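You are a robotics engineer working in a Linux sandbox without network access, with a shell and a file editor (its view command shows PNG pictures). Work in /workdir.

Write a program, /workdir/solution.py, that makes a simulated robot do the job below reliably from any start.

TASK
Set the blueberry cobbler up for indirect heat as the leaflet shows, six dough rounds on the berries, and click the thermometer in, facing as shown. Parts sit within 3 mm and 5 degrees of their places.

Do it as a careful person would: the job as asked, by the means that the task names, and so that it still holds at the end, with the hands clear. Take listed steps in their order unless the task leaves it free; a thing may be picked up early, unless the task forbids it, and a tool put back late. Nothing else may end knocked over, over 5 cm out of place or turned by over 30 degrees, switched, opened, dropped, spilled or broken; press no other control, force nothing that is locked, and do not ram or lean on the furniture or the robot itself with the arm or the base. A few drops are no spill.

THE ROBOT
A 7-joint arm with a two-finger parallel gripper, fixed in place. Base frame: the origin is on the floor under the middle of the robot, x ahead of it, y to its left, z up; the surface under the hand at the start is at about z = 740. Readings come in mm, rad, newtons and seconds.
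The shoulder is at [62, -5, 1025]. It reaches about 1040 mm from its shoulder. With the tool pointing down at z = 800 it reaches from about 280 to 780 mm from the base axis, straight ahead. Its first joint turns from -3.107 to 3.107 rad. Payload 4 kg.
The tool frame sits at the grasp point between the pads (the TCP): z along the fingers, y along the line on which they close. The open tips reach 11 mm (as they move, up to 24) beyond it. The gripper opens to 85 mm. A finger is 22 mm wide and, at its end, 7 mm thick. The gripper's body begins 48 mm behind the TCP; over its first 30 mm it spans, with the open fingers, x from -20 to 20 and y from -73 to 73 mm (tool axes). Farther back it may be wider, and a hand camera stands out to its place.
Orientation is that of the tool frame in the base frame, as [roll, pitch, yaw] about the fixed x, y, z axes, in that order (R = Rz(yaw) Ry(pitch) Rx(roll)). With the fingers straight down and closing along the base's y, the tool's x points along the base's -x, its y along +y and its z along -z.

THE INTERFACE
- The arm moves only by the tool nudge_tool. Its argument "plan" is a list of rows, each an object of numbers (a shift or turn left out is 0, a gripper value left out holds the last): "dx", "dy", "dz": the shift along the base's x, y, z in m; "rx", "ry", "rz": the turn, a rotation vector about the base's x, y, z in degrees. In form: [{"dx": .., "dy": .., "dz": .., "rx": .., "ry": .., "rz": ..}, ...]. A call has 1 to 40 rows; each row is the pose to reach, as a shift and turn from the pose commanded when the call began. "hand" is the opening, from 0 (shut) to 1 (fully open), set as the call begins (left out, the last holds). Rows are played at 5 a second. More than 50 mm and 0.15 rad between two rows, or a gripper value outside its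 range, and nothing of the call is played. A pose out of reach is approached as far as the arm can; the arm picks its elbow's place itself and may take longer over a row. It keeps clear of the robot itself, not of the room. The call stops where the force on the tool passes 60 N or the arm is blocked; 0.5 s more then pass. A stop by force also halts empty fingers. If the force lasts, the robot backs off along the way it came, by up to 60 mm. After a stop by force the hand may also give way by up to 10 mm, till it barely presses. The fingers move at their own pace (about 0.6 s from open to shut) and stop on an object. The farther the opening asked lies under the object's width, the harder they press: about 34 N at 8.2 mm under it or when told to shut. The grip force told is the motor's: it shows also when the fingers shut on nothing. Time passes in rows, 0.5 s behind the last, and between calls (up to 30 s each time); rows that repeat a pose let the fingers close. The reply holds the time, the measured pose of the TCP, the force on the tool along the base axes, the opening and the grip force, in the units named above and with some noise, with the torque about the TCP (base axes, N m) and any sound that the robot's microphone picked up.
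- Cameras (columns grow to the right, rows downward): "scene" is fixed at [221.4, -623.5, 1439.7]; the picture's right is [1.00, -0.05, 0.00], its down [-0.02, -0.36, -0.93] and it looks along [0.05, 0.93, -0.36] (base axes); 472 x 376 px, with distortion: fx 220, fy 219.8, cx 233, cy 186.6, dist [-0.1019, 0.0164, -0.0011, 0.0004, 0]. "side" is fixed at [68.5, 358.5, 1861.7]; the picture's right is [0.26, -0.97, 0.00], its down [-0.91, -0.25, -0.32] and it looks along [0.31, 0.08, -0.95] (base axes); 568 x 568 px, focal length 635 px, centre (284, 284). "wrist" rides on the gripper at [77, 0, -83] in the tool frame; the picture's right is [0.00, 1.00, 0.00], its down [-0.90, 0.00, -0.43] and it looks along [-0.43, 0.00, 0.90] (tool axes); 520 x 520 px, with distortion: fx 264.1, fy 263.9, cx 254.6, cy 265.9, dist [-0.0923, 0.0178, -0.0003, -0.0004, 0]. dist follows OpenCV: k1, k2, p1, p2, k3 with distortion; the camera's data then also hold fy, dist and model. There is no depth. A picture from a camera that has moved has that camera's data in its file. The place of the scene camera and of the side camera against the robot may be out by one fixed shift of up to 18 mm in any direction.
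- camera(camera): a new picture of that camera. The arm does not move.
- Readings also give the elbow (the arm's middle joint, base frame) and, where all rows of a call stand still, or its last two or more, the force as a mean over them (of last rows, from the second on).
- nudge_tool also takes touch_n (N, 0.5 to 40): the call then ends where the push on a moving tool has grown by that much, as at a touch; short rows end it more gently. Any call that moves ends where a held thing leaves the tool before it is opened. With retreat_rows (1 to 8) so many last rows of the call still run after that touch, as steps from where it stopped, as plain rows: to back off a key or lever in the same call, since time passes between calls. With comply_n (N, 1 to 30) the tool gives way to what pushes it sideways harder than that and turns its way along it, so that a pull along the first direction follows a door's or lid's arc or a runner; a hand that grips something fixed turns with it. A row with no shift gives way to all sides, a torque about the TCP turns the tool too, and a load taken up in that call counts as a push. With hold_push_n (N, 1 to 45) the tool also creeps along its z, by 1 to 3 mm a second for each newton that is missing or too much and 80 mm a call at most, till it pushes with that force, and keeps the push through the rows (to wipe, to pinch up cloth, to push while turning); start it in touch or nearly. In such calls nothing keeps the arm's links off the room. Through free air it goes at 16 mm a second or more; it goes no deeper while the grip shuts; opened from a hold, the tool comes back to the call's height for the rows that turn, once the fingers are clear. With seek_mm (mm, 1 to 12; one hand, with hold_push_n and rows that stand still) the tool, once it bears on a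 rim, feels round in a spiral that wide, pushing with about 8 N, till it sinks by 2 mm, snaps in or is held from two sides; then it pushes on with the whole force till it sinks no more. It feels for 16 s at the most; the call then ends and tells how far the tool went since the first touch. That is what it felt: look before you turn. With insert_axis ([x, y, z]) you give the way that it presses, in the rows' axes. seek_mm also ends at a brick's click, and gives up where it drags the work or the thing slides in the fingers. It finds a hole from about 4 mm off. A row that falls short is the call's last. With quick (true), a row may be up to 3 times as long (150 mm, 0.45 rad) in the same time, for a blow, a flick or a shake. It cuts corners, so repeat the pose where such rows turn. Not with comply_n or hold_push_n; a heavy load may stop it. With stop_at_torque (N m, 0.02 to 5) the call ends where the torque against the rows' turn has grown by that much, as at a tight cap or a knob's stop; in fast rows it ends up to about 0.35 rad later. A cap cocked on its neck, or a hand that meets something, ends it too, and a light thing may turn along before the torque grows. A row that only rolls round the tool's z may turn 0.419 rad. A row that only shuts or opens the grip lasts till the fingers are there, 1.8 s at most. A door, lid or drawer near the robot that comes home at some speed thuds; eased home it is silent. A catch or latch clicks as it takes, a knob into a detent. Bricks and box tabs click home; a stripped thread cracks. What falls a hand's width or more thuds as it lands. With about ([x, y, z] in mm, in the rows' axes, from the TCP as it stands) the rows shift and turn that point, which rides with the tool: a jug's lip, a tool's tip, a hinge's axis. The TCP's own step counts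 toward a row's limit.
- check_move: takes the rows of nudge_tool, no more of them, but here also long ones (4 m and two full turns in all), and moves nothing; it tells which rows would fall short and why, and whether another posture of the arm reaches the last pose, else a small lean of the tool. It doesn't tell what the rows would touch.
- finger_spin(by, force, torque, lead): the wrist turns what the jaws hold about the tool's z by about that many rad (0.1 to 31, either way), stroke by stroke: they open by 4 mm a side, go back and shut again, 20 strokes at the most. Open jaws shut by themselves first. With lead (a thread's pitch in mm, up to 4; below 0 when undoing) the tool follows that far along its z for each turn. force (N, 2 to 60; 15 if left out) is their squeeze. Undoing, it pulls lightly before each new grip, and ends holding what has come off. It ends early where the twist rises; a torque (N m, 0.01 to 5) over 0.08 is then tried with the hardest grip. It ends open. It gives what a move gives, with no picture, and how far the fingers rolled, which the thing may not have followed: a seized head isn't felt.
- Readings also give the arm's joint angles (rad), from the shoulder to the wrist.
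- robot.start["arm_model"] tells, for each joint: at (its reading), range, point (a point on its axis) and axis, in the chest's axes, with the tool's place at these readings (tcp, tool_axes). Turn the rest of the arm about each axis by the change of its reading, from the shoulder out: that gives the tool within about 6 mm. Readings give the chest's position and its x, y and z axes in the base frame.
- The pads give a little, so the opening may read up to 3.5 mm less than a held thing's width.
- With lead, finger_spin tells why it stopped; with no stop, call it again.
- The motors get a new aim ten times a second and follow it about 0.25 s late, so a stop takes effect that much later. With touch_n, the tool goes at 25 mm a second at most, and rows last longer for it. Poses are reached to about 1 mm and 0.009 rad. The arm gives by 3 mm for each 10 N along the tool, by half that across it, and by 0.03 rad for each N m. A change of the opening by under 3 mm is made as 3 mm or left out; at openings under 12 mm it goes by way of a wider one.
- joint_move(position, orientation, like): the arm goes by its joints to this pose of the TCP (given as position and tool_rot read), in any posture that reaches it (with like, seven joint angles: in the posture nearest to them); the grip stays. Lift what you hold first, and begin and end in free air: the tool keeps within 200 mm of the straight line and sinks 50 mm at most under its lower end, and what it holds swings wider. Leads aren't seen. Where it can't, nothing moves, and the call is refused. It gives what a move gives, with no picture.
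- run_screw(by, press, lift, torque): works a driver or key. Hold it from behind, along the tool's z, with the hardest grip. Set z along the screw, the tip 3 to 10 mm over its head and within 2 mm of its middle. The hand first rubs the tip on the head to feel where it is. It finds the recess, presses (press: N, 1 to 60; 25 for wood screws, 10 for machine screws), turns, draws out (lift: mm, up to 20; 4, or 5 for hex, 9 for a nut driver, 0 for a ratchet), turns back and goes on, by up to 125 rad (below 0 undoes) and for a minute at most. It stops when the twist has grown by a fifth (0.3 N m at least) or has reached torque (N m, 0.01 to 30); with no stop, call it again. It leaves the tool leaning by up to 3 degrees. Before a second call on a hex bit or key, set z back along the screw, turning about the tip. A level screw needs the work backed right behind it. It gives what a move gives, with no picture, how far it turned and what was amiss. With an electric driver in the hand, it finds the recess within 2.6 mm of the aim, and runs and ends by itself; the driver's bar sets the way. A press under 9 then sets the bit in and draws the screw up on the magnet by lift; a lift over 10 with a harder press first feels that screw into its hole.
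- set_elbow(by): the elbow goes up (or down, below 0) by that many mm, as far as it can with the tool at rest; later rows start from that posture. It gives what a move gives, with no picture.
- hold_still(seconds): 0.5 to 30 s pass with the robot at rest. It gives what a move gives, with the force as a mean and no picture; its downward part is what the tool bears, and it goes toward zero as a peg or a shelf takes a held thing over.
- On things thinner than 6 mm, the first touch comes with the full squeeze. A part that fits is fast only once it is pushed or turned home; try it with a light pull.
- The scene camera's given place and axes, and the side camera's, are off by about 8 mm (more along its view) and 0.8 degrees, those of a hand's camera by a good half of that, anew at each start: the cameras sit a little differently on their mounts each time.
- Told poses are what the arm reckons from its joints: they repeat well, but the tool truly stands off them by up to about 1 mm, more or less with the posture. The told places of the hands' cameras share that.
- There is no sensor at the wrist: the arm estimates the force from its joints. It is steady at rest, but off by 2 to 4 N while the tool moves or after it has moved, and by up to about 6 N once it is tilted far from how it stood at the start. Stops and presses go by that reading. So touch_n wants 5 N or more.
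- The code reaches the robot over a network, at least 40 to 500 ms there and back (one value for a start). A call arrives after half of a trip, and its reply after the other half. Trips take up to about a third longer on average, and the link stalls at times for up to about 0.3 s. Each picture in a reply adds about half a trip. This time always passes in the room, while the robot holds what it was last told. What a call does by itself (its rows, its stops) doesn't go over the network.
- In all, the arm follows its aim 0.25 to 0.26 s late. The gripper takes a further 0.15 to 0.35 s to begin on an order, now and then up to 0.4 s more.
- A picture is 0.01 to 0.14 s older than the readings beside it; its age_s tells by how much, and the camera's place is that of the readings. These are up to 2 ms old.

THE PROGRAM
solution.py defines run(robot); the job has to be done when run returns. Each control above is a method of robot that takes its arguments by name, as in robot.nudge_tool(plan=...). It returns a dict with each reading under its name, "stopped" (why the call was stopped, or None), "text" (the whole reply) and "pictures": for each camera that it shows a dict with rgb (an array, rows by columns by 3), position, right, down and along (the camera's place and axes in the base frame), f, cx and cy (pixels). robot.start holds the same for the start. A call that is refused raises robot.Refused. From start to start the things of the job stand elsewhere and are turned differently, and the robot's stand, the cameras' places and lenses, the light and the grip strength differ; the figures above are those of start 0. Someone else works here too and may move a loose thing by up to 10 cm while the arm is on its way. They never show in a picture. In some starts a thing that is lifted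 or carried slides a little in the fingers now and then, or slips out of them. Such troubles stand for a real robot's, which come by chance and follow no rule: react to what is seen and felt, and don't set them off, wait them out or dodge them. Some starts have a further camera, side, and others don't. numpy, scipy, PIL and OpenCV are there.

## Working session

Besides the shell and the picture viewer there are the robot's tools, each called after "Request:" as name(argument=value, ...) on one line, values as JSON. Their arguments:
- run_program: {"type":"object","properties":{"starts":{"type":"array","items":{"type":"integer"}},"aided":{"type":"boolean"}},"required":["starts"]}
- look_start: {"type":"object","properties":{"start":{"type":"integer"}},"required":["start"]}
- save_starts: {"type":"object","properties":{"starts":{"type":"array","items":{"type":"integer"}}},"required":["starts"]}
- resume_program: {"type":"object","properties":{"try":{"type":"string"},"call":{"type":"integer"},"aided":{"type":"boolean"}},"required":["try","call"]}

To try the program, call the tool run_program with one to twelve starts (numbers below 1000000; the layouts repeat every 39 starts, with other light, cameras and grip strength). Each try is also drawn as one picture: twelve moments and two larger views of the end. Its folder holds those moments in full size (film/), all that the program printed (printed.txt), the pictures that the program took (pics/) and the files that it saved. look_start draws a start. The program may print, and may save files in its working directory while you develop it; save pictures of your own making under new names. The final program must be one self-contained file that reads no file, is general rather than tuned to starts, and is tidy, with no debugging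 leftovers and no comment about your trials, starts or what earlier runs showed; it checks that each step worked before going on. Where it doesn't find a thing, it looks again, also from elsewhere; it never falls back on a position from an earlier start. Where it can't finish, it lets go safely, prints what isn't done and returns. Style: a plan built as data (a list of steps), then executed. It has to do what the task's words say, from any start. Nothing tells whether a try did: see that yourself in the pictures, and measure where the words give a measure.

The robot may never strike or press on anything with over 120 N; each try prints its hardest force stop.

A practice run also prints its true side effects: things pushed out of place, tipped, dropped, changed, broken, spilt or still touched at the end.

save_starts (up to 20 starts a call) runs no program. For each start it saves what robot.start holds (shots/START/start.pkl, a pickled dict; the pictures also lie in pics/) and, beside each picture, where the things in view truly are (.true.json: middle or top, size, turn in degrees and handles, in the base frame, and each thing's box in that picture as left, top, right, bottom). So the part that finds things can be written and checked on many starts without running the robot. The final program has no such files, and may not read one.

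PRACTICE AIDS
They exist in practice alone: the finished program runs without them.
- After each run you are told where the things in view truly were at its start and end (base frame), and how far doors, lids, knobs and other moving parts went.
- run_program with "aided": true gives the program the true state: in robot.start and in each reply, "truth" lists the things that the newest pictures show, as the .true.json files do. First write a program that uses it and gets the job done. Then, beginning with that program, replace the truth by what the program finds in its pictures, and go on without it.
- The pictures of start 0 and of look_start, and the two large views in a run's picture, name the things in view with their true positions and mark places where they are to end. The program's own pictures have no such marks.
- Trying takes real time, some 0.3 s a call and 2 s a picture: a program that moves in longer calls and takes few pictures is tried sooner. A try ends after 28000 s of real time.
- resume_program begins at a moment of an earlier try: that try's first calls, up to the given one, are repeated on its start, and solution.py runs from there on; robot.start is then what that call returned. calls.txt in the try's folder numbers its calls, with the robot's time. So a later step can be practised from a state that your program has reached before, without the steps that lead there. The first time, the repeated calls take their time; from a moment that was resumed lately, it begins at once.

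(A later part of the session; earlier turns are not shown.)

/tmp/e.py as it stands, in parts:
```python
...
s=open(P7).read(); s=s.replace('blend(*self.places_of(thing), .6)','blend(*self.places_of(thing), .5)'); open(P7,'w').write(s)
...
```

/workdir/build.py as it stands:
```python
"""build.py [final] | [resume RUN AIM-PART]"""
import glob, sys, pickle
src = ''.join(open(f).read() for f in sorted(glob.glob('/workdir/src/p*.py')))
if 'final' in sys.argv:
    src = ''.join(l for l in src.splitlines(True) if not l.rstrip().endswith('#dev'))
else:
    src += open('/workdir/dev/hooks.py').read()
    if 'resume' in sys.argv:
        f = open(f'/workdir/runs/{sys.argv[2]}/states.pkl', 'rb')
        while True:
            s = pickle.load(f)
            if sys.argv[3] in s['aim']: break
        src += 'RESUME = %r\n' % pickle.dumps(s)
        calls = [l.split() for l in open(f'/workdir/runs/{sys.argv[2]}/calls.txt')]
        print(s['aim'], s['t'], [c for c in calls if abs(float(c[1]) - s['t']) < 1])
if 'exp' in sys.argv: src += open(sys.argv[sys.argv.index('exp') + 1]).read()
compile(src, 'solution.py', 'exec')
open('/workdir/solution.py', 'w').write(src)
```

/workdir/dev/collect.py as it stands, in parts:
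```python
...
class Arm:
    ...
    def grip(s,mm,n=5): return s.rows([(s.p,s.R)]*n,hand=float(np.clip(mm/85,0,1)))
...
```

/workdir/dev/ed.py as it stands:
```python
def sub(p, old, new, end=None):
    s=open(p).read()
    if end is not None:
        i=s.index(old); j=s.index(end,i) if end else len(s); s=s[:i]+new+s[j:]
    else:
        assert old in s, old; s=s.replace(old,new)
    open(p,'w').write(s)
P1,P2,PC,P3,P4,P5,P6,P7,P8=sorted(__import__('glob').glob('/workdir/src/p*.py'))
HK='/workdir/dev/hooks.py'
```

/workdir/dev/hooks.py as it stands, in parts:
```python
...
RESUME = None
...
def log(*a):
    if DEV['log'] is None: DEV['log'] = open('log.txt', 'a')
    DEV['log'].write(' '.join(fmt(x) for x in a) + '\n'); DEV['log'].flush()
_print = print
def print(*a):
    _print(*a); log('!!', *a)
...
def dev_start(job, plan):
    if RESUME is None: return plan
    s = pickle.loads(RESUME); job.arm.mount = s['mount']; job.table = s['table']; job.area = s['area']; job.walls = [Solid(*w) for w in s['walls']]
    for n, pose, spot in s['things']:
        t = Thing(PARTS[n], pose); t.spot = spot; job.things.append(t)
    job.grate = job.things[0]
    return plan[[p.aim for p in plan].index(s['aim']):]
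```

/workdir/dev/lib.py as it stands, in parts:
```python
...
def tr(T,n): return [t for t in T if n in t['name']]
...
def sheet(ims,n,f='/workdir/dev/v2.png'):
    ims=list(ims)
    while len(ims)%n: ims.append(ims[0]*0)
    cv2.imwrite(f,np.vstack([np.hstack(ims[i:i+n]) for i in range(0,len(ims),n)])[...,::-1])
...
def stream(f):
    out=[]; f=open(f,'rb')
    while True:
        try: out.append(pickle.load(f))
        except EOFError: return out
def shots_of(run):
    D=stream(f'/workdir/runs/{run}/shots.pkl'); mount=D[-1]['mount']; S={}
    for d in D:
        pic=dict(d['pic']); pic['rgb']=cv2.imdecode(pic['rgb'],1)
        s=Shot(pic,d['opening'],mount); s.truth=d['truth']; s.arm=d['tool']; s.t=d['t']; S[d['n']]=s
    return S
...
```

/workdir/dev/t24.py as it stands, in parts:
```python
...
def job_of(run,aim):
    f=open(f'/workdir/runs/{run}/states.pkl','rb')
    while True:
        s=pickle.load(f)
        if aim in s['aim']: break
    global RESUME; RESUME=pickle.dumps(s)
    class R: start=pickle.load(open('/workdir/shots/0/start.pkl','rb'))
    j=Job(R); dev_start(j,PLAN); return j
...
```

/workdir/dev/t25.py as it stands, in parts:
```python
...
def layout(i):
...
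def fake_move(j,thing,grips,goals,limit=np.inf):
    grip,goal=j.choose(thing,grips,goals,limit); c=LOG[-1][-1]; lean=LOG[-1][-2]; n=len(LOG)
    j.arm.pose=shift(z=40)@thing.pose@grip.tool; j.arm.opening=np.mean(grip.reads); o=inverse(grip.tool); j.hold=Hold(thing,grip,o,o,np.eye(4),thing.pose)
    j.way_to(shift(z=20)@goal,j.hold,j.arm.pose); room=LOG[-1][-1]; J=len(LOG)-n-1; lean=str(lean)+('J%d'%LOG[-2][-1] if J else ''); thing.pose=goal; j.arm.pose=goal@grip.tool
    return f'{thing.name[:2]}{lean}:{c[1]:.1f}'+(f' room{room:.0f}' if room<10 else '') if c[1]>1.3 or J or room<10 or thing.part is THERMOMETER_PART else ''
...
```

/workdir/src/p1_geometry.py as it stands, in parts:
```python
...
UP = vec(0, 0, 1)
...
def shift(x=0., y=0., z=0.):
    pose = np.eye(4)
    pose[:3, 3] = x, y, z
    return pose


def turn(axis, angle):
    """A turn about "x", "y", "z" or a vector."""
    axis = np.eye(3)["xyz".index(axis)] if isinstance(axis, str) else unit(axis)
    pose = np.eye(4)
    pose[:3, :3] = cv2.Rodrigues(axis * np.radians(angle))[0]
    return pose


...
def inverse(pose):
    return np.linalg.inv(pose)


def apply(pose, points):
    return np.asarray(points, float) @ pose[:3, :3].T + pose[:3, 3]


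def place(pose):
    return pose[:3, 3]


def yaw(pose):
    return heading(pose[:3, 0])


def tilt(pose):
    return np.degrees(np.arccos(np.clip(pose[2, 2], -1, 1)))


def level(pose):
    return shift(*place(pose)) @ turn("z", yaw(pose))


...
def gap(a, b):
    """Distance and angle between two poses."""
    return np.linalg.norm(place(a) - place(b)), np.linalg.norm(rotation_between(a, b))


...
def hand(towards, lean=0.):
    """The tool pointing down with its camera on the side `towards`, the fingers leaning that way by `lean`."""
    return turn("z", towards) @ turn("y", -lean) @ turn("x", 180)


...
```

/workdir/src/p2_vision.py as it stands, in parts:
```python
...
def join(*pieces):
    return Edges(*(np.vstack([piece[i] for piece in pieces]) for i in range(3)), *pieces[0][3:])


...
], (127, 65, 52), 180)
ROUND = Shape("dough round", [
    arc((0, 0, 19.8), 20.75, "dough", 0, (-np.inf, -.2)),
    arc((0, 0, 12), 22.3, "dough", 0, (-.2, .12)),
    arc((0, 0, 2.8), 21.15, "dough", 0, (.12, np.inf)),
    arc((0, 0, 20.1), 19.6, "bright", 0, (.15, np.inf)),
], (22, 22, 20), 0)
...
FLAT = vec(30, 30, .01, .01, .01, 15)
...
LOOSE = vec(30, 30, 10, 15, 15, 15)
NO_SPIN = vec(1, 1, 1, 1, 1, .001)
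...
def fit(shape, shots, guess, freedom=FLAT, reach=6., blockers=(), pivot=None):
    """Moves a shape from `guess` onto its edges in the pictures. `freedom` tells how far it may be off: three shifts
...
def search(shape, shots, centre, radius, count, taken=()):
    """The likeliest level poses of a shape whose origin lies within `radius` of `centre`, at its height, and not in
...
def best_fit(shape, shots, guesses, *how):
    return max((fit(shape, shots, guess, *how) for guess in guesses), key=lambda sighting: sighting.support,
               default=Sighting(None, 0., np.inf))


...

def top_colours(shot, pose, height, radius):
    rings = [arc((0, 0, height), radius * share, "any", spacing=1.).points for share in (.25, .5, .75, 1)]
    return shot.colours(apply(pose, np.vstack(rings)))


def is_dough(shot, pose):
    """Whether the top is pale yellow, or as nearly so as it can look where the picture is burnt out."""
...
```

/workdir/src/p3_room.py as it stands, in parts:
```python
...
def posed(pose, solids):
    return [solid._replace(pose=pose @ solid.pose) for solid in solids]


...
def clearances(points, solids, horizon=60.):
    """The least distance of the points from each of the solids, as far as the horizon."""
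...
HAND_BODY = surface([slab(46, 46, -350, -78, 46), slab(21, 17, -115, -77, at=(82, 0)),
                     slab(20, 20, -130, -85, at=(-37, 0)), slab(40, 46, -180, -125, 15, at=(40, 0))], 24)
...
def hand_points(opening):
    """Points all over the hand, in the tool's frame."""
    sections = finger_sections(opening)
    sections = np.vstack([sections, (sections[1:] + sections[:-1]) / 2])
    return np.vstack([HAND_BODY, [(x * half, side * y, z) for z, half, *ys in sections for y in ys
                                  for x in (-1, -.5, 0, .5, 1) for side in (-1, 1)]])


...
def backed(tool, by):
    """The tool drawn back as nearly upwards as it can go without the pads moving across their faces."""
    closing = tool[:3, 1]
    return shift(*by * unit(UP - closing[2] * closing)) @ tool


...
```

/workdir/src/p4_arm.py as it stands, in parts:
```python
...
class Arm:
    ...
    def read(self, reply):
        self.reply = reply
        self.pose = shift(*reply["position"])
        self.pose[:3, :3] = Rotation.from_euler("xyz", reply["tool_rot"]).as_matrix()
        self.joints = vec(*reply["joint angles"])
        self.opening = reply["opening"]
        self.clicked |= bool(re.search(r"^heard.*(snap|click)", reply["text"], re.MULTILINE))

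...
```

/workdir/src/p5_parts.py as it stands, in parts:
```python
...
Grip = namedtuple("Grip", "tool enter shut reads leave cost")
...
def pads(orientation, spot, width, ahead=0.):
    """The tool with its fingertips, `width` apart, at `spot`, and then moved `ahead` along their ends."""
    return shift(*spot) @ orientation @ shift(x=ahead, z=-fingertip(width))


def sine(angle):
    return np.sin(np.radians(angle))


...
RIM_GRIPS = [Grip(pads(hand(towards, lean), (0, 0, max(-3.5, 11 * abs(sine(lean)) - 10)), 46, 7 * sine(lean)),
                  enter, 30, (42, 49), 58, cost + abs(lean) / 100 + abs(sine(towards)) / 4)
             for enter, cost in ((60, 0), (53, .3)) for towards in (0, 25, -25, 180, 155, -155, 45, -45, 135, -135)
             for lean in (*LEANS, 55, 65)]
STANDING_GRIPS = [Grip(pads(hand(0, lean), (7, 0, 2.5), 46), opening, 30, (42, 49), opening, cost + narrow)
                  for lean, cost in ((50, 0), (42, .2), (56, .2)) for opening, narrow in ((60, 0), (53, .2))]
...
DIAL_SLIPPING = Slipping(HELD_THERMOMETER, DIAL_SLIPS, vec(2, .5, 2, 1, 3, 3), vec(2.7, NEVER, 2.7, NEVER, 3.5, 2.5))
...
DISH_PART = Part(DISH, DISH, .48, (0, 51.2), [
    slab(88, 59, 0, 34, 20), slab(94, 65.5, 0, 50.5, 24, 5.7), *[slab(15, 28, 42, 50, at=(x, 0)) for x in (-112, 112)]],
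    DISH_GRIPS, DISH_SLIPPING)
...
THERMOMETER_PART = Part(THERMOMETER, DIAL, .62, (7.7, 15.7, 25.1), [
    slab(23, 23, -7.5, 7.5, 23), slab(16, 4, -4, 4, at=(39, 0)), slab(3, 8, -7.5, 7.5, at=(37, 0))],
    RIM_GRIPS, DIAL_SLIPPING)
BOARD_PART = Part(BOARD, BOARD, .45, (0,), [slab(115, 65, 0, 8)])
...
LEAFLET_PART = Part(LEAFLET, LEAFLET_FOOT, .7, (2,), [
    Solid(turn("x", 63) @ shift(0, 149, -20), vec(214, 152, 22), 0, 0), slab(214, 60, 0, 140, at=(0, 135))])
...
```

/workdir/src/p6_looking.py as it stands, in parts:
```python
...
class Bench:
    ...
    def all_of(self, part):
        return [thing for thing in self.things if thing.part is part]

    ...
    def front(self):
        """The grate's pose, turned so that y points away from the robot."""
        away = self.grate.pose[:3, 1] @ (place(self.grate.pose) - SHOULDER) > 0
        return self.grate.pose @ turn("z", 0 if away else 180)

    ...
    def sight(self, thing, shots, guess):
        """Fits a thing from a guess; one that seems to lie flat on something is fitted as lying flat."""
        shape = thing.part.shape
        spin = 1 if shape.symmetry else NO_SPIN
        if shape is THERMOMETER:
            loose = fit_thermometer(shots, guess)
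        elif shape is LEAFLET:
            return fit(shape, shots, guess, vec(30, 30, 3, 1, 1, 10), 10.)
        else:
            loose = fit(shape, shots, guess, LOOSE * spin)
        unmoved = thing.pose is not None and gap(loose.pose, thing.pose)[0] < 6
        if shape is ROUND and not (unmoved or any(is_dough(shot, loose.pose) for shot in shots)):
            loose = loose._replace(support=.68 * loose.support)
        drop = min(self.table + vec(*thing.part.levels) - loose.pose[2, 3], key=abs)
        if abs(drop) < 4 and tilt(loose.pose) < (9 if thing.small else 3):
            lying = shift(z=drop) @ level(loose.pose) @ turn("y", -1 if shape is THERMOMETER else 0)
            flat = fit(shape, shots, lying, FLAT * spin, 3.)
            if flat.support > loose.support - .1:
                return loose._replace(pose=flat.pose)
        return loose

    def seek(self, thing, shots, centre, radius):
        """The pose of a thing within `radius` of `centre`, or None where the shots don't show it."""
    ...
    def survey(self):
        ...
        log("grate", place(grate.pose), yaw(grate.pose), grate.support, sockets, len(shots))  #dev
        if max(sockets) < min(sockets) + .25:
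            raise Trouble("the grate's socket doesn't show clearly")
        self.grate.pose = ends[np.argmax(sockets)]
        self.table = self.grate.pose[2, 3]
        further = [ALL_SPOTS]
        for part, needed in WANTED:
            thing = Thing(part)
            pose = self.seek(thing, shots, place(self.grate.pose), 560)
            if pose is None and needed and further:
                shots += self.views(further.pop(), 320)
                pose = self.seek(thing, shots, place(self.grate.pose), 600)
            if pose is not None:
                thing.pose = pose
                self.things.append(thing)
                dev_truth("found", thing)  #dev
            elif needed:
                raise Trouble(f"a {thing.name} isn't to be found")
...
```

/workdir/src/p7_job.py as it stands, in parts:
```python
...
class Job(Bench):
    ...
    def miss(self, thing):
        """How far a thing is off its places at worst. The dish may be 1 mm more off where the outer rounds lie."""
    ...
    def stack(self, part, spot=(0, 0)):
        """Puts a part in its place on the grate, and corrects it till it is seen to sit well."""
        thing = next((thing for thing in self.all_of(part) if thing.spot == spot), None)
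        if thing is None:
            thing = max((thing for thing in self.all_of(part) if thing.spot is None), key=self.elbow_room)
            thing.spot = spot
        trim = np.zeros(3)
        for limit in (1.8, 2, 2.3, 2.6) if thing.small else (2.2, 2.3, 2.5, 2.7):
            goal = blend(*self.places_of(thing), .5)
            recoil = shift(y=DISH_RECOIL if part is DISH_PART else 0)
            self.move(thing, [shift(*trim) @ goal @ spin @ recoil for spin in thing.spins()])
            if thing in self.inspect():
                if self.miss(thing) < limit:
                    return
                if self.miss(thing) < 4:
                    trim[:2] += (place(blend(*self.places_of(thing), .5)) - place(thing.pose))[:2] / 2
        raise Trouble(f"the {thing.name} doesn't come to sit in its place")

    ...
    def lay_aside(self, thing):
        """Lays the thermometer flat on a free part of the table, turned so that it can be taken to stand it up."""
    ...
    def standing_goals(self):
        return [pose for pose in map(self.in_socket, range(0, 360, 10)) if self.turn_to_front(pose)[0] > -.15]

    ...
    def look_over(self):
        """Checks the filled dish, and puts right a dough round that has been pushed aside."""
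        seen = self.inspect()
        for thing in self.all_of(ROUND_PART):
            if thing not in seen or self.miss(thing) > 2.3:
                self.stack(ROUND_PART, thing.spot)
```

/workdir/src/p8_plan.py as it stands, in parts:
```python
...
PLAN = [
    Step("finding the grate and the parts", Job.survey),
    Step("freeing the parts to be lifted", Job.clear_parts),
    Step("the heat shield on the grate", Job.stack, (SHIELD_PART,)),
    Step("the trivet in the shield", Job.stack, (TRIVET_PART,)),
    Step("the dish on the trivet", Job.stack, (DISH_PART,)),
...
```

```bash
cd /workdir; cat > dev/t46.py <<'EOF'
exec(open('/workdir/dev/lib.py').read())
import re
rows=[]
for d in sorted(glob.glob('/workdir/runs/'+sys.argv[1]+'*')):
    if not os.path.exists(d+'/holds.pkl') or '031_start10' in d: continue
    H={h['n']:h for h in stream(d+'/holds.pkl')}; D={x['n']:x for x in stream(d+'/shots.pkl')}; holds=[]; last={}
    for l in open(d+'/log.txt'):
        if 'front middle' in l: break
        m=re.search(r'#(\d+) hold \(\S+ (\w+) \[(.*?)\] \[(.*?)\]\) (\S+) (\S+)',l)
        if m: holds.append(m)
        E=lambda: np.array(re.search(r'err \[(.*?)\]',l)[1].split(),float)
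        if ' near dish' in l: pick=E()
        if 'lowered' in l: low=np.array(l.split(']')[1].strip(' [').split(),float)
        m=re.search(r'#(\d+) sits (heat shield|trivet|dish) \(.*?\) ([\d.]+) miss (\S+) \[(.*?)\]',l)
        if not m: continue
        v=np.r_[np.array(m[5].split(),float),0]
        if m[2]!='dish': last[m[2]]=v; continue
        n0,n1=int(holds[-2][1]),int(holds[-1][1]); R0,R1=(level(H[n]['expected'])[:3,:3] for n in (n0,n1))
        sg=np.sign(D[n1]['tool'][:3,0]@R1[:,0])
        ex=[(apply(H[n]['expected'],(0,0,26))-tr(D[n]['truth'],'dish')[0]['centre'])@R[:,0] for n,R in ((n0,R0),(n1,R1))]
        rows.append([sg,(v-.45*last['trivet'])@R1[:,0],pick@R0[:,0],*ex,sg*float(holds[-2][3].split()[0]),sg*float(holds[-1][3].split()[0]),low@R1[:,0],E()@R1[:,0],float(holds[-1][4].split()[1]),float(holds[-1][4].split()[2])])
        print(d[14:].ljust(12),np.array(rows[-1]).round(1)); break
r=np.array(rows); print('sg miss pickerr exp0 exp1 slip0 slip1 low siterr pitch yaw'); print(r.mean(0)); print(r.std(0)); print(np.corrcoef(r.T)[1])
EOF
python3 dev/t46.py "03[136]"
```

```text
031_start11  [-1.   0.3  0.5  0.8  0.9 -0.2 -0.7 -0.3  0.9  0.2 -0.3]
031_start12  [-1.   2.2 -1.1 -0.8 -1.6 -0.1  1.1  0.1  0.4 -0.3 -0.2]
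031_start13  [-1.   0.4 -0.4 -0.2 -0.1 -0.3  0.3 -0.2  0.1 -0.  -0. ]
031_start5   [-1.   0.8 -0.1 -0.2 -0.1 -0.8 -0.2 -0.3  0.7  0.4 -0.4]
031_start9   [-1.  -0.8  0.5  0.9  0.3 -0.7 -0.5 -1.  -0.4  0.5 -0.5]
033_start10  [-1.   1.8 -0.4 -0.7 -0.8 -0.2 -0.3 -0.2  0.   0.5 -0.4]
033_start13  [-1.   1.7 -0.7 -0.1 -0.8  0.1  0.6 -0.1  1.   0.3 -0.1]
033_start14  [ 1.  -0.3  0.5  0.3  0.2 -0.2 -0.3  0.5 -1.2  0.   0.1]
033_start4   [-1.   2.   0.2 -0.4  0.8 -0.9 -1.2 -0.4  0.8  0.4 -0.2]
033_start6   [-1.  -0.4 -0.3 -1.2 -0.4 -0.2 -0.4 -0.4  0.1 -0.5  0.1]
033_start7   [ 1.  -0.2 -1.4 -1.1 -0.5  0.6  0.5  0.3 -1.6  0.4  0.5]
033_start8   [-1.   2.3 -1.2 -0.8 -0.2 -0.3 -0.1 -0.8  1.2  0.1 -0.1]
033_start9   [-1.  -0.4  0.7  0.3 -0.5 -1.1 -0.9 -0.9 -0.2 -0.7 -0.1]
036_start16  [-1.   1.7 -0.7 -0.7  1.1 -0.2 -1.2 -1.   1.8  0.3 -0.2]
036_start17  [-1.   1.3  0.4 -0.2  0.1 -1.1 -0.7  0.1  0.3 -0.7  0.2]
036_start18  [-1.   0.9 -1.2 -1.  -1.2  0.4  2.1 -0.8  1.  -0.1 -0.5]
036_start21  [-1.   1.2 -0.3 -1.2 -1.3 -0.1  1.2 -0.8 -0.5 -0.1 -0.2]
036_start22  [-1.   2.4 -0.6 -0.4 -1.   0.   0.3 -0.5  0.8 -0.2 -0.1]
036_start23  [-1.   1.4  0.2 -0.7 -0.4 -0.2  0.1  0.5 -0.1  0.3 -0.1]
036_start24  [-1.   2.7 -0.8 -1.7 -1.5  0.8  1.   0.1  1.3 -0.1 -0.2]
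sg miss pickerr exp0 exp1 slip0 slip1 low siterr pitch yaw
[-0.8   1.04 -0.3  -0.45 -0.34 -0.24  0.04 -0.31  0.32  0.04 -0.14]
[0.6  1.05 0.64 0.65 0.74 0.49 0.84 0.47 0.82 0.37 0.24]
[-0.42  1.   -0.44 -0.5  -0.32  0.24  0.23  0.06  0.64  0.05 -0.19]
```

```bash
cd /workdir; cat > dev/t47.py <<'EOF'
exec(open('/workdir/dev/lib.py').read())
S=shots_of(sys.argv[1]); ims=[]
for n in map(int,sys.argv[2:]):
    im=cv2.resize(S[n].rgb.astype('u1'),(400,400),interpolation=cv2.INTER_AREA); cv2.putText(im,str(n),(3,14),0,.5,(255,0,255),1); ims.append(im)
    print(n,S[n].t,place(S[n].arm).round(1),'yaw %.0f'%yaw(S[n].arm),S[n].opening,[(t['name'][-4:],t['centre'],t['tilt']) for t in S[n].truth if ('round' in t['name'] and t['centre'][2]>800) or 'dish' in t['name']])
sheet(ims,3)
EOF
python3 dev/t47.py 036_start23 59 60 64 65 67 68
```

```text
59 384.7 [510.1 540.4 906. ] yaw 92 58.3 [('dish', [543.0, 498.0, 817.0], 0), ('ound', [511.0, 553.0, 835.0], 0), ('ound', [515.0, 497.0, 835.0], 0)]
60 402.1 [516.9 544.  858.1] yaw 123 42.0 [('dish', [543.0, 498.0, 817.0], 0), ('ound', [510.0, 554.0, 835.0], 0), ('ound', [515.0, 497.0, 835.0], 0)]
64 429.5 [509.4 550.3 909.2] yaw 90 57.6 [('dish', [543.0, 498.0, 817.0], 0), ('ound', [510.0, 554.0, 835.0], 0), ('ound', [515.0, 497.0, 835.0], 0)]
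65 436.8 [508.7 550.1 898.9] yaw 90 42.0 [('dish', [546.0, 498.0, 817.0], 0), ('ound', [508.0, 556.0, 835.0], 0), ('ound', [519.0, 498.0, 835.0], 0)]
67 444.7 [511.5 551.8 865.6] yaw 47 42.0 [('dish', [546.0, 498.0, 817.0], 0), ('ound', [509.0, 556.0, 834.0], 0), ('ound', [519.0, 498.0, 835.0], 0)]
68 452.5 [479.2 496.  962.9] yaw 2 46.9 [('dish', [546.0, 498.0, 817.0], 0), ('ound', [508.0, 557.0, 835.0], 0), ('ound', [519.0, 498.0, 835.0], 0)]
```

View /workdir/dev/v2.png

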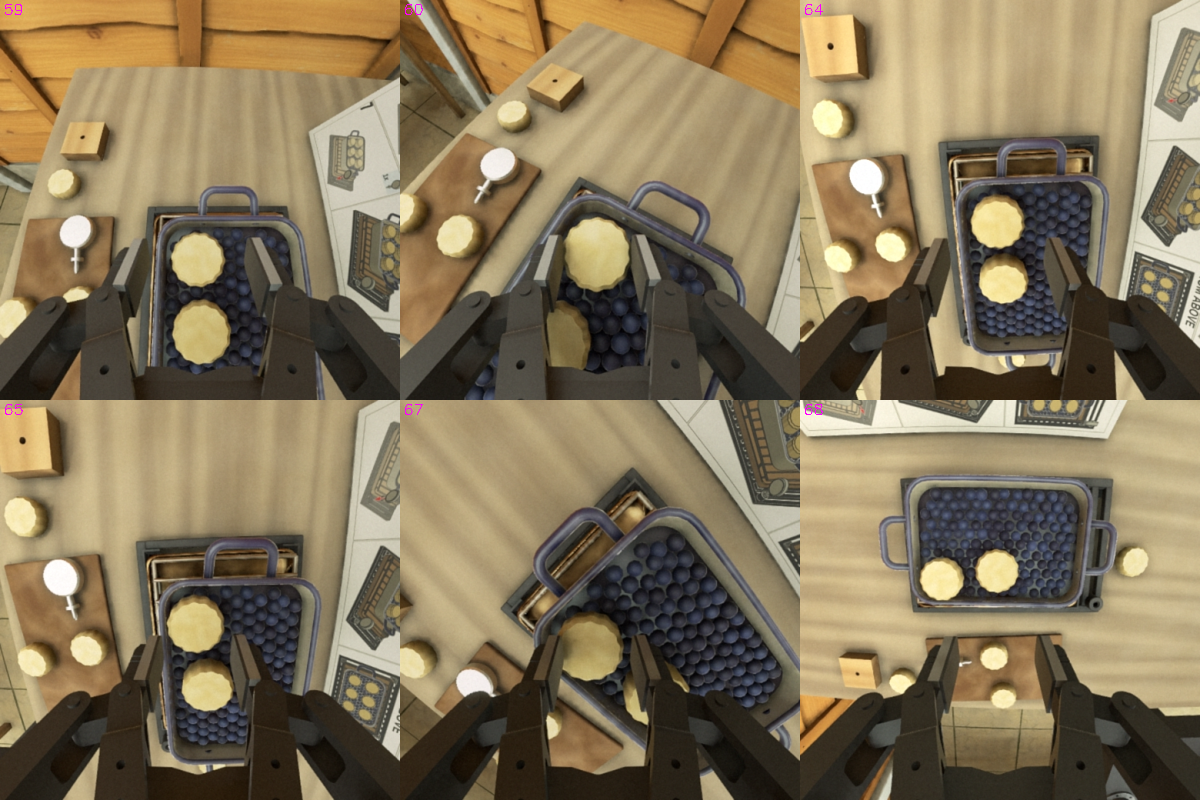

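```bash
cd /workdir; cat > dev/t48.py <<'EOF'
exec(open('/workdir/dev/lib.py').read())
exec(''.join(open(f).read() for f in sorted(glob.glob('/workdir/src/p[3-6]*.py'))))
st=stream('/workdir/runs/036_start23/states.pkl'); s=[s for s in st if 'front left' in s['aim']][0]
dish=[p for n,p,_ in s['things'] if n=='dish'][0]; S=shots_of('036_start23')
tool=backed(S[64].arm,-50); print(place(dish),place(tool),tilt(tool@turn('x',180)))
P=apply(inverse(dish)@tool,hand_points(58)); P=P[np.argsort(P[:,2])[:20]]; print(P[abs(P[:,1])>50].round(1))
print(clearances(apply(tool,hand_points(58)),posed(dish,DISH_PART.solids),25.))
EOF
python3 dev/t48.py
```

```text
[541.83 497.56 792.8 ] [509.32 550.3  859.2 ] 11.975160523521948
[[-47.8 -59.7  46.2]
 [-48.1 -66.7  46.2]
 [-53.2 -59.5  47.4]
 [-53.4 -66.5  47.4]
 [-47.4 -59.7  47.9]
 [-47.7 -66.7  48. ]
 [-58.5 -59.3  48.6]
 [-58.8 -66.3  48.6]
 [-52.8 -59.5  49.1]
 [-53.1 -66.5  49.2]]
[11.87  0.06 25.   25.  ]
```

```bash
cd /workdir; awk '/== the front middle/{p=1} /== the back left/{p=0} p' runs/036_start18/log.txt | grep -E "==|shut|lost|[0-9] round|grip|top |sits" | cut -c1-120 | sed 's/dough round//; s/yaw 0.0//'
```

```text
== the front middle  t 241.60
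  #41 top  [271.6 593.4 744.5] tilt 4.3 err [-0.2 -1.5 -1.6]  truetilt 19
  grip  lean 0 (0.00 0.13)
  shut 41.90 1.20 (-1.40 1.00 0.70) [-0.2 -0.2 -0.3]
  #43 round 0.21 41.30 0.00 err [-0.7 -0.1 39.2]  truetilt 20
  lost 41.30 0.00
  #47 top  [275.8 592.7 747. ] tilt 21.2 err [ 0.2 -1.1  0.3]  truetilt 20
  grip  lean 0 (0.00 0.20)
  shut 41.60 1.00 (-1.90 0.90 1.70) [0.4 0.3 0.3]
  #49 round 0.49 41.60 1.20 err [0.2 0.8 0.5]  truetilt 0
  #50 sits  (0 -28) 0.93 miss 2.51 [-0.6 -2.4] err [-1.2 -1.   0.5]  truetilt 0
  #52 top  [510.6 490.1 825.5] tilt 0.0 err [-0.4 -0.9  0.5]  truetilt 0
  grip  lean 0 (0.00 0.15)
  shut 41.90 0.60 (-1.80 1.20 1.20) [ 0.1  0.4 -0.7]
  #54 round 0.62 41.90 0.50 err [-1.3  0.4  0.4]  truetilt 0
  #55 round 0.65 41.90 0.10 err [-0.9 -0.2  0.9]  truetilt 1
  #56 round 0.59 41.90 1.20 err [-0.7  0.5  0.5]  truetilt 0
  #57 sits  (0 -28) 0.90 miss 1.05 [ 0.6 -0.9] err [-0.4  0.2  0.5]  truetilt 0
== the front left  t 339.70
  #59 top  [273.8 459.8 746. ] tilt 6.1 err [-0.2 -1.2 -1.1]  truetilt 23
  grip  lean 12 (0.12 1.11)
  shut 42.20 0.20 (-1.70 0.40 1.10) [0.3 0.5 0.1]
  #61 round 0.16 42.20 0.20 err [ 1.3 -2.3 39.5]  truetilt 22
  lost 42.20 0.20
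  #65 top  [277.3 460.4 747.4] tilt 24.4 err [ 0.2 -1.8 -0.5]  truetilt 22
  grip  lean 45 (0.45 0.69)
  shut 41.90 1.20 (-0.90 1.00 2.20) [-0.2 -0.1 -0.1]
  #67 round 0.18 41.60 0.50 err [ 0.5 -0.8  0.5]  truetilt 0
  lost 41.60 0.50
  #69 top  [508.2 547.9 825.5] tilt 0.0 err [-0.8 -1.1  0.5]  truetilt 0
  grip  lean 45 (0.45 1.51)
  shut 41.90 0.40 (-1.10 0.00 1.70) [-0.   0.5 -0.4]
  #71 round 0.41 41.90 0.40 err [ 0.5 -0.8  0.5]  truetilt 0
  #72 sits  (-56 -28) 0.88 miss 1.84 [-0.3 -0.3] err [-0.4 -0.5  0.5]  truetilt 0
  #74 top  [509.1 548.  825. ] tilt 3.3 err [-0.4 -0.7 -0.1]  truetilt 0
  grip  lean 45 (0.75 1.17)
  shut 41.60 1.40 (0.10 1.10 0.80) [ 0.1 -0.6 -0.2]
  #76 round 0.34 41.60 0.30 err [ 0.7 -1.2  0.5]  truetilt 0
  #77 round 0.41 41.60 0.50 err [-0.2 -2.3  0.5]  truetilt 0
== the front right  t 518.30
  #80 top  [274.1 363.2 740.3] tilt 0.0 err [ 0.1 -0.8  0.3]  truetilt 0
  grip  lean 0 (0.00 0.65)
  shut 41.90 1.00 (-1.00 0.40 1.40) [0.4 0.1 0.7]
  #82 round 0.54 41.90 0.40 err [-0.5 -1.   0.5]  truetilt 0
  #83 sits  (56 -28) 0.78 miss 1.34 [ 0.3 -0.2] err [-0.1 -0.7  0.5]  truetilt 0
== the back middle  t 556.70
  #85 top  [345.8 835.9 740.3] tilt 0.0 err [-1.2 -1.1  0.3]  truetilt 0
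  grip  lean 35 (0.35 0.27)
  shut 41.90 0.20 (-1.80 1.20 0.70) [0.5 0.1 0.1]
  #87 round 0.19 41.60 0.10 err [-5.5  0.7 40.6]  truetilt 0
  lost 41.60 0.10
  #91 top  [350.9 833.5 738.9] tilt 3.7 err [-0.5 -1.3 -1.2]  truetilt 0
  grip  lean 35 (0.35 0.39)
  shut 41.90 0.70 (-2.00 0.70 1.90) [ 0.2 -0.4  0.2]
  #93 round 0.30 41.60 0.10 err [ 6.9 21.7 20.2]  truetilt 0
  #94 round 0.29 41.90 1.10 err [ 6.9 21.5  5.5]  truetilt 0
  #95 sits  (0 28) 0.11 miss inf [0.1 0.1] err [ 5.3 22.3  2.5]  truetilt 0
  #97 top  [559.4 471.4 824. ] tilt 2.2 err [-0.8 -0.9  1. ]  truetilt 0
  grip  lean 12 (0.12 0.22)
  shut 41.90 0.40 (-2.50 1.50 1.70) [0.5 0.2 0.2]
  #99 round 0.61 41.90 0.20 err [-1.1 -0.5  0.6]  truetilt 0
  #100 round 0.77 41.90 0.00 err [-1.2  0.2  0.3]  truetilt 3
  #101 round 0.69 41.90 0.50 err [-1.2  0.4  0.5]  truetilt 3
  #102 sits  (0 28) 0.79 miss 2.21 [ 0.7 -2.1] err [-0.6 -0.6  2.5]  truetilt 0
  #104 top  [567.3 492.2 823.1] tilt 0.6 err [-0.7 -0.9  0.1]  truetilt 0
  grip  lean 12 (0.12 0.18)
  shut 41.90 0.40 (-1.50 1.70 0.80) [ 0.4  0.3 -0.4]
  #106 round 0.73 41.90 0.20 err [-0.7  0.6  0.4]  truetilt 2
  #107 round 0.64 41.90 0.50 err [-1.3  0.2  0.5]  truetilt 1
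  #108 sits  (0 28) 0.88 miss 1.08 [ 0.4 -0.8] err [-0.9 -0.2  2.5]  truetilt 0
```

```bash
cd /workdir; grep -E "thermometer|block" runs/036_start24/log.txt | grep -v "seek\|!!" | head -5 | cut -c1-150; grep -n "top thermo" runs/036_start24/log.txt | head -1; python3 - <<'EOF'
exec(open('/workdir/dev/lib.py').read())
S=shots_of('036_start24'); n=max(S); ims=[S[k].rgb.astype('u1') for k in (n-1,n)]
print([t for t in S[n].truth if 'thermo' in t['name'] or 'block' in t['name']])
sheet(ims,2)
EOF
```

```text
  #15 found thermometer [ 742.  -169.3  747.1] tilt 1.0 err [-0.7  0.2 -0.6] yaw -0.3 truetilt 91
  #15 found block [ 734.3 -224.2  739.4] tilt 0.0 
== the thermometer clicked in, facing the front t 483.50
  #79 top thermometer [ 742.  -169.5  747.1] tilt 1.0 err [-0.7 -0.1 -0.6] yaw -0.8 truetilt 91
  #81 top thermometer [ 742.2 -169.6  747.1] tilt 1.0 err [-0.5 -0.2 -0.6] yaw -0.8 truetilt 91
206:  #79 top thermometer [ 742.  -169.5  747.1] tilt 1.0 err [-0.7 -0.1 -0.6] yaw -0.8 truetilt 91
[{'name': 'grate thermometer', 'centre': [758.0, -172.0, 748.0], 'size': [46.0, 16.0, 77.0], 'yaw': -99.0, 'tilt': 91, 'foot_top_z': [739.0, 756.0]}, {'name': 'wooden block', 'centre': [735.0, -225.0, 751.0], 'size': [60.0, 60.0, 22.0], 'yaw': -180.0, 'tilt': 0, 'foot_top_z': [740.0, 762.0]}]
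```

View /workdir/dev/v2.png

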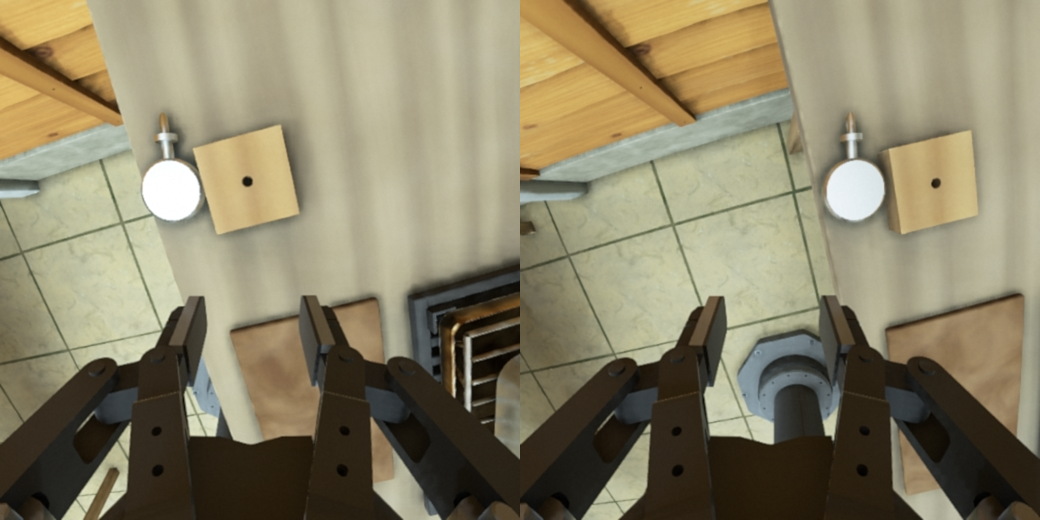

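```bash
cd /workdir; cat > dev/t49.py <<'EOF'
exec(open('/workdir/dev/lib.py').read())
import re
np.set_printoptions(precision=1)
rows=[]
for d in sorted(glob.glob('/workdir/runs/03[136]*')):
    run=d[14:]; L=[l for l in open(d+'/log.txt') if ' top dough' in l]
    if not L: continue
    S=shots_of(run)
    for l in L:
        n=int(l.split()[0][1:]); p=np.array(re.search(r'\[(.*?)\]',l)[1].split(),float); tt=int(l.split()[-1]); t0=float(l.split('tilt ')[1].split()[0])
        if p[2]>800: continue
        sh=[S[n-1],S[n]]; out=[]
        for lean,a in [(0,0)]+[(20,a) for a in range(0,360,60)]:
            f=fit(ROUND,sh,shift(*p+10*UP)@turn(turn('z',a)[:3,0],lean)@shift(z=-10),LOOSE*NO_SPIN,4.); out.append((f.support,tilt(f.pose)))
        b=max(out[1:])
        rows.append((tt,t0,*out[0],*b))
        if tt>3 or b[0]>out[0][0]+.03 and b[1]>6: print(run,n,'true',tt,'was',t0,'flat start %.2f %.0f'%out[0],'best %.2f %.0f'%b)
print(len(rows))
EOF
python3 dev/t49.py
```

```text
031_start13 32 true 18 was 9.3 flat start 0.70 5 best 0.86 19
031_start13 46 true 0 was 12.6 flat start 0.51 2 best 0.64 13
031_start5 36 true 21 was 15.6 flat start 0.63 15 best 0.80 22
031_start5 56 true 22 was 7.3 flat start 0.70 7 best 0.84 22
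031_start9 35 true 0 was 14.1 flat start 0.53 3 best 0.58 17
033_start10 31 true 12 was 13.8 flat start 0.65 1 best 0.81 14
033_start13 32 true 18 was 6.3 flat start 0.73 5 best 0.91 19
033_start14 29 true 15 was 16.3 flat start 0.63 7 best 0.78 16
033_start14 35 true 22 was 6.8 flat start 0.77 5 best 0.74 21
033_start14 67 true 16 was 17.1 flat start 0.71 9 best 0.86 17
033_start4 44 true 25 was 25.8 flat start 0.61 8 best 0.65 14
033_start4 50 true 12 was 13.8 flat start 0.76 3 best 0.92 14
033_start4 55 true 22 was 22.7 flat start 0.69 12 best 0.77 9
033_start6 28 true 18 was 15.5 flat start 0.80 7 best 0.78 14
033_start7 55 true 19 was 18.5 flat start 0.71 7 best 0.80 18
033_start9 32 true 23 was 25.0 flat start 0.68 16 best 0.72 8
036_start16 31 true 16 was 5.1 flat start 0.78 5 best 0.77 18
036_start16 56 true 18 was 19.1 flat start 0.71 9 best 0.73 14
036_start18 41 true 19 was 4.3 flat start 0.72 12 best 0.82 20
036_start18 47 true 20 was 21.2 flat start 0.63 12 best 0.68 13
036_start18 59 true 23 was 6.1 flat start 0.62 8 best 0.76 23
036_start18 65 true 22 was 24.4 flat start 0.76 7 best 0.79 7
036_start21 31 true 20 was 20.2 flat start 0.63 12 best 0.65 13
036_start21 41 true 18 was 7.0 flat start 0.71 4 best 0.74 19
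036_start22 41 true 14 was 14.8 flat start 0.69 9 best 0.86 15
036_start24 58 true 13 was 12.5 flat start 0.69 8 best 0.84 13
115
```

```bash
cd /workdir; cat > /tmp/c.py <<'EOF'
exec(open('/workdir/dev/ed.py').read())
sub(P2, 'def top_colours(', '''def fit_round(shots, guess):
    """Fits a round. One that doesn't fit well at once may lean on something, in any direction."""
    best = fit(ROUND, shots, guess, LOOSE * NO_SPIN)
    if not .4 < best.support < .85:
        return best
    upright = shift(*apply(best.pose, 12 * UP)) @ turn("z", yaw(guess))
    leans = [upright @ turn(turn("z", angle)[:3, 0], 20) @ shift(z=-12) for angle in range(0, 360, 40)]
    leaning = best_fit(ROUND, shots, leans, LOOSE * NO_SPIN, 4.)
    return leaning if leaning.support > best.support + .02 else best


def top_colours(''')
sub(P6, '''        else:
            loose = fit(shape, shots, guess, LOOSE * spin)
        unmoved = thing.pose is not None and gap(loose.pose, thing.pose)[0] < 6
        if shape is ROUND and not (unmoved or any(is_dough(shot, loose.pose) for shot in shots)):
            loose = loose._replace(support=.68 * loose.support)
''', '''        elif shape is ROUND:
            loose = fit_round(shots, guess)
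            unmoved = thing.pose is not None and gap(loose.pose, thing.pose)[0] < 6
            if not (unmoved or any(is_dough(shot, loose.pose) for shot in shots)):
                loose = loose._replace(support=.68 * loose.support)
        else:
            loose = fit(shape, shots, guess, LOOSE)
''')
sub(P6, '''        spin = 1 if shape.symmetry else NO_SPIN
''', '')
sub(P6, 'flat = fit(shape, shots, lying, FLAT * spin, 3.)', 'flat = fit(shape, shots, lying, FLAT if shape.symmetry else FLAT * NO_SPIN, 3.)')
sub(P6, '''            pose = self.seek(thing, shots, place(self.grate.pose), 560)
''', '''            region = (apply(self.front(), (0, 170, 0)), 200) if part is LEAFLET_PART else (place(self.grate.pose), 560)
            pose = self.seek(thing, shots, *region)
''')
sub(P3, '''    return np.vstack([HAND_BODY, [(x * half, side * y, z) for z, half, *ys in sections for y in ys
                                  for x in (-1, -.5, 0, .5, 1) for side in (-1, 1)]])''',
'''    return np.vstack([HAND_BODY, [(x * half, side * y, z) for z, half, *ys in sections for y in np.linspace(*ys, 3)
                                  for x in (-1, -.5, 0, .5, 1) for side in (-1, 1)]])''')
sub(P5, 'STANDING_GRIPS = ', '''COLLAR_GRIPS = [Grip(pads(hand(towards, lean), (37, 0, -3.5), 16, 10 * sine(lean) ** (1 / 3) if lean > 0 else 0),
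                     28, 0, (12, 18), 28, 1 + lean / 100) for towards in (0, 180) for lean in (0, 12, 24, 35)]
STANDING_GRIPS = ''')
sub(P5, '10 * sine(lean) ** (1 / 3) if lean > 0 else 0', 'min(lean / 4, 6)')
sub(P5, '    RIM_GRIPS, DIAL_SLIPPING)', '    RIM_GRIPS + COLLAR_GRIPS, DIAL_SLIPPING)')
sub(P7, '(1.8, 2, 2.3, 2.6) if thing.small else (2.2, 2.3, 2.5, 2.7)', '(2.1, 2.3, 2.5, 2.7)')
sub(P7, 'self.miss(thing) > 2.3:', 'self.miss(thing) > 2.5:')
EOF
python3 /tmp/c.py; python3 build.py; cat dev/t24.py | head -20
cat > dev/t50.py <<'EOF'
"""offline planning from a run's state: t50 RUN AIM"""
import sys; A=sys.argv[1:]; sys.argv=sys.argv[:1]
exec(open('/workdir/dev/t25.py').read().split("if __name__=='__main__':")[0])
for g in COLLAR_GRIPS[:4]:
    P=apply(g.tool,hand_points(16)); _print(P[:,2].min().round(1),place(g.tool).round(1))
s=[s for s in stream(f'/workdir/runs/{A[0]}/states.pkl') if A[1] in (s['aim'] or '')][0]
j=layout(24); RESUME=pickle.dumps(s); j.things=[]; dev_start(j,PLAN)
th,=j.all_of(THERMOMETER_PART); out=[]
j.move=lambda thing,goals: out.append('aside '+fake_move(j,thing,thing.part.grips,goals))
t=time.time(); j.lay_aside(th); _print(out,j.hold.grip[1:],place(th.pose),time.time()-t)
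_print(fake_move(j,th,STANDING_GRIPS,j.standing_goals()))
EOF
python3 dev/t50.py 036_start24 thermo
```

```text
import pickle,glob,sys
src=''.join(open(f).read() for f in sorted(glob.glob('/workdir/src/p*.py')))+open('/workdir/dev/hooks.py').read()
exec(src)
def log(*a): _print(*[fmt(x) for x in a])
def job_of(run,aim):
    f=open(f'/workdir/runs/{run}/states.pkl','rb')
    while True:
        s=pickle.load(f)
        if aim in s['aim']: break
    global RESUME; RESUME=pickle.dumps(s)
    class R: start=pickle.load(open('/workdir/shots/0/start.pkl','rb'))
    j=Job(R); dev_start(j,PLAN); return j
if __name__=='__main__':
    j=job_of('020_start35','thermometer'); th,=j.all_of(THERMOMETER_PART); S=j.solids(th)
    for g in STANDING_GRIPS:
        for a in range(0,360,15):
            tool=j.in_socket(a)@g.tool; gaps=clearances(apply(tool,hand_points(g.leave)),S,25.)
            _print(a,round(ease(tool),2),round(ease(backed(tool,60)),2),joints_for(tool).round(1),gaps.min().round(1),gaps.argmin(),len(S))
        break
-3.5 [37.   0.  20.7]
-5.2 [34.9  0.  20.8]
-5.5 [32.6  0.  21.1]
-6.4 [28.   0.  19.8]Traceback (most recent call last):
  File "/workdir/dev/t50.py", line 6, in <module>
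    s=[s for s in stream(f'/workdir/runs/{A[0]}/states.pkl') if A[1] in (s['aim'] or '')][0]
                  ^^^^^^
NameError: name 'stream' is not defined
```

```bash
cd /workdir; python3 - <<'EOF'
s=open('dev/t50.py').read()
i=s.index('s=[s for'); j=s.index('th,=')
s=s[:i]+'j=job_of(A[0],A[1])\n'+s[j:]
open('dev/t50.py','w').write(s)
EOF
python3 dev/t50.py 036_start24 thermo
```

```text
-3.5 [37.   0.  20.7]
-5.2 [34.9  0.  20.8]
-5.5 [32.6  0.  21.1]
-6.4 [28.   0.  19.8]
['aside th24:1.7'] (28, 0, (12, 18), 28, 1.24) [ 157.3 -642.3  751.9] 1.5593385696411133
th50:0.3
```

```bash
cd /workdir; python3 build.py resume 036_start24 "thermometer clicked"
```

```text
the thermometer clicked in, facing the front 483.5 [['290', '483.5', 's', 'nudge_tool'], ['291', '483.5', 's', 'camera']]
```

Request:
resume_program(try="036_start24", call=291, aided=true)

```text
start 24: the program ran to its end; ended at 625 s after 72 calls; force stops 0; side effects: none; picture: runs/037_start24/film.png
truly, at the start (base frame, mm): iron baking grate middle [473.0, -433.0, 757.0], turned -178.0 degrees; heat shield middle [756.0, -416.0, 750.0], turned 178.0 degrees; wire trivet middle [117.0, -542.0, 755.0], turned -173.0 degrees; blueberry dish middle [77.0, -296.0, 766.0], turned -3.0 degrees; dough round middle [426.0, -257.0, 758.0], turned -2.0 degrees; dough round middle [527.0, -268.0, 758.0], turned -18.0 degrees; dough round middle [372.0, -193.0, 754.0], turned 80.0 degrees; dough round middle [836.0, -249.0, 750.0], turned -47.0 degrees; dough round middle [347.0, -282.0, 750.0], turned -174.0 degrees; dough round middle [653.0, -261.0, 750.0], turned -55.0 degrees; grate thermometer middle [758.0, -172.0, 748.0], turned -99.0 degrees; leaflet middle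 [510.0, -690.0, 873.0], turned -179.0 degrees; gas valve middle [-100.0, -435.0, 764.0], turned -146.0 degrees; gas valve middle [-100.0, -365.0, 764.0], turned -163.0 degrees; floured board middle [505.0, -243.0, 744.0], turned 180.0 degrees; gas valve middle [-100.0, -295.0, 764.0], turned 180.0 degrees
truly, at the end (base frame, mm): iron baking grate middle [473.0, -433.0, 757.0], turned -178.0 degrees; heat shield middle [487.0, -432.0, 767.0], turned -178.0 degrees; wire trivet middle [485.0, -430.0, 776.0], turned -178.0 degrees; blueberry dish middle [488.0, -432.0, 817.0], turned -179.0 degrees; dough round middle [488.0, -461.0, 835.0], turned -46.0 degrees; dough round middle [543.0, -402.0, 835.0], turned -32.0 degrees; dough round middle [430.0, -406.0, 835.0], turned 149.0 degrees; dough round middle [487.0, -406.0, 835.0], turned -113.0 degrees; dough round middle [545.0, -460.0, 835.0], turned 171.0 degrees; dough round middle [432.0, -463.0, 835.0], turned -82.0 degrees; grate thermometer middle [340.0, -359.0, 798.0], turned -178.0 degrees; floured board middle [505.0, -243.0, 744.0], turned 180.0 degrees; leaflet middle [510.0, -690.0, 873.0], turned -179.0 degrees; wooden block middle [735.0, -225.0, 751.0], turned -180.0 degrees
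Done.
```

```bash
cd /workdir; grep -vE "seek|  way" runs/037_start24/log.txt | cut -c1-150 | head -40; python3 - <<'EOF'
exec(open('/workdir/dev/lib.py').read())
print([(x['n'],t['centre']) for x in stream('/workdir/runs/037_start24/shots.pkl') for t in x['truth'] if 'trivet' in t['name']])
EOF
```

```text
== the thermometer clicked in, facing the front t 483.30
  #2 top thermometer [ 742.1 -169.4  747.1] tilt 1.0 err [-0.6 -0.  -0.6] yaw -0.7 truetilt 91
  #4 top thermometer [ 742.3 -169.5  747.1] tilt 1.0 err [-0.4 -0.2 -0.6] yaw -1.1 truetilt 91
  grip thermometer lean 24 (1.24 1.64)
  near 0.83 (1.08 0.50)
  #5 near thermometer [ 742.3 -169.5  747.1] tilt 1.0 err [-0.5 -0.1 -0.6] yaw -0.9 truetilt 91
  shut 16.10 39.80 (0.50 1.00 2.80) [ 0.4 -0.3  0.1]
  #6 hold (1.00 True [ 0.3  0.  -0.1] [ 0.   0.1 21. ]) 16.10 39.80 err [-0.8  6.  -0.6] yaw 21.2 truetilt 91
  #7 hold (1.00 True [ 0.4 -0.  -0.2] [ 0.1  0.2 21. ]) 16.10 39.40 err [ 2.6 -4.9 -0.2] yaw 20.3 truetilt 101
  lowered [0. 0. 0.] [-0.2  0.3 -1.5] 3.50 16.10 39.60
  #9 top thermometer [ 154.  -641.9  747.1] tilt 1.0 err [-0.8  0.4 -0.6] yaw 0.6 truetilt 91
  grip thermometer lean 42 (0.20 0.45)
  near 0.94 (0.96 1.36)
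  #10 near thermometer [ 154.1 -641.9  747.1] tilt 1.0 err [-0.6  0.3 -0.6] yaw 0.7 truetilt 91
  shut 46.10 40.00 (2.80 1.50 3.60) [-0.1  0.   0.1]
  #11 hold (0.82 False [-0.1 -0.5 -0.2] [ 0.2 -0.3  0.1]) 46.10 40.40 err [-0.4 -0.   0. ] yaw 0.5 truetilt 91
  #12 hold (0.90 False [-0.4  0.  -1.2] [ 0.1 -0.5  0.2]) 46.10 40.30 err [-1.  -1.  -0.2] yaw 68.5 truetilt 0
  socket 0.70 [-0.8 -2.1  0. ] False
    nudge 576.90 stopped in row 9: the force on the tool changed by ()  (4.91 0.30) (2.40 0.80 4.70) 46.10 39.50
  touch [-0.1 -0.3  4.9]
  worked in [0.4 0.4 0.4] (0.10 1.70 10.80)
  #13 hold (0.69 False [-0.4 -0.1 -0.8] [0.1 0.  0.3]) 46.10 40.10 err [-1.  -0.8 -0.3] yaw -68.6 truetilt 0
  tip [-0.2 -0.3 -9.2] 0.38
  shut 13.90 40.30 (-1.40 0.30 2.30) [-0.  0.  0.]
  press 110.90 [-0.1 -0.1] (-2.40 3.00 4.50) False
  press 110.50 [-0.1 -0.5] (-2.40 4.20 7.60) False
  press 109.70 [ 0.5 -0.7] (-2.10 3.00 13.20) False
  press 109.30 [-0.2 -1. ] (-1.90 1.40 14.20) False
  press 109.10 [ 0.3 -0.7] (-1.30 1.40 18.70) False
  press 108.80 [-0.2 -0.8] (-1.10 0.40 20.30) False
  press 108.40 [ 0.3 -1. ] (-2.80 1.10 24.70) False
    nudge 616.40 None (heard: snap)  (2.85 0.38) (-1.80 -0.80 15.70) 13.90 40.00
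  press 103.80 [1.1 0.4] (-1.80 -0.80 15.70) True
  press 103.70 [1. 0.] (-0.50 0.10 20.20) False
== the last look over the cobbler t 621.40
  grate 0.92 (0.23 0.02)
  #14 sits dish (0 0) 0.72 miss 1.67 [1.7 0.2] err [-0.1  0.6 -0.4] yaw 0.4 truetilt 0
  #14 sits dough round (-56 -28) 0.80 miss 1.25 [1.2 0.4] err [-0.5  0.6 -0.4] yaw 0.0 truetilt 0
  #14 sits dough round (0 28) 0.84 miss 1.35 [ 0.4 -0.6] err [-0.5  0.8 -0.4] yaw 0.0 truetilt 0
  #14 sits dough round (0 -28) 0.94 miss 1.73 [ 1.6 -0.6] err [ 0.   1.8 -0.4] yaw 0.0 truetilt 0
[(1, [485.0, -430.0, 776.0]), (2, [485.0, -430.0, 776.0]), (3, [485.0, -430.0, 776.0]), (4, [485.0, -430.0, 776.0]), (5, [485.0, -430.0, 776.0]), (6, [485.0, -430.0, 776.0]), (7, [485.0, -430.0, 776.0]), (8, [485.0, -430.0, 776.0]), (9, [485.0, -430.0, 776.0]), (10, [485.0, -430.0, 776.0]), (11, [485.0, -430.0, 776.0]), (12, [485.0, -430.0, 776.0]), (13, [485.0, -430.0, 776.0]), (14, [485.0, -430.0, 776.0])]
```

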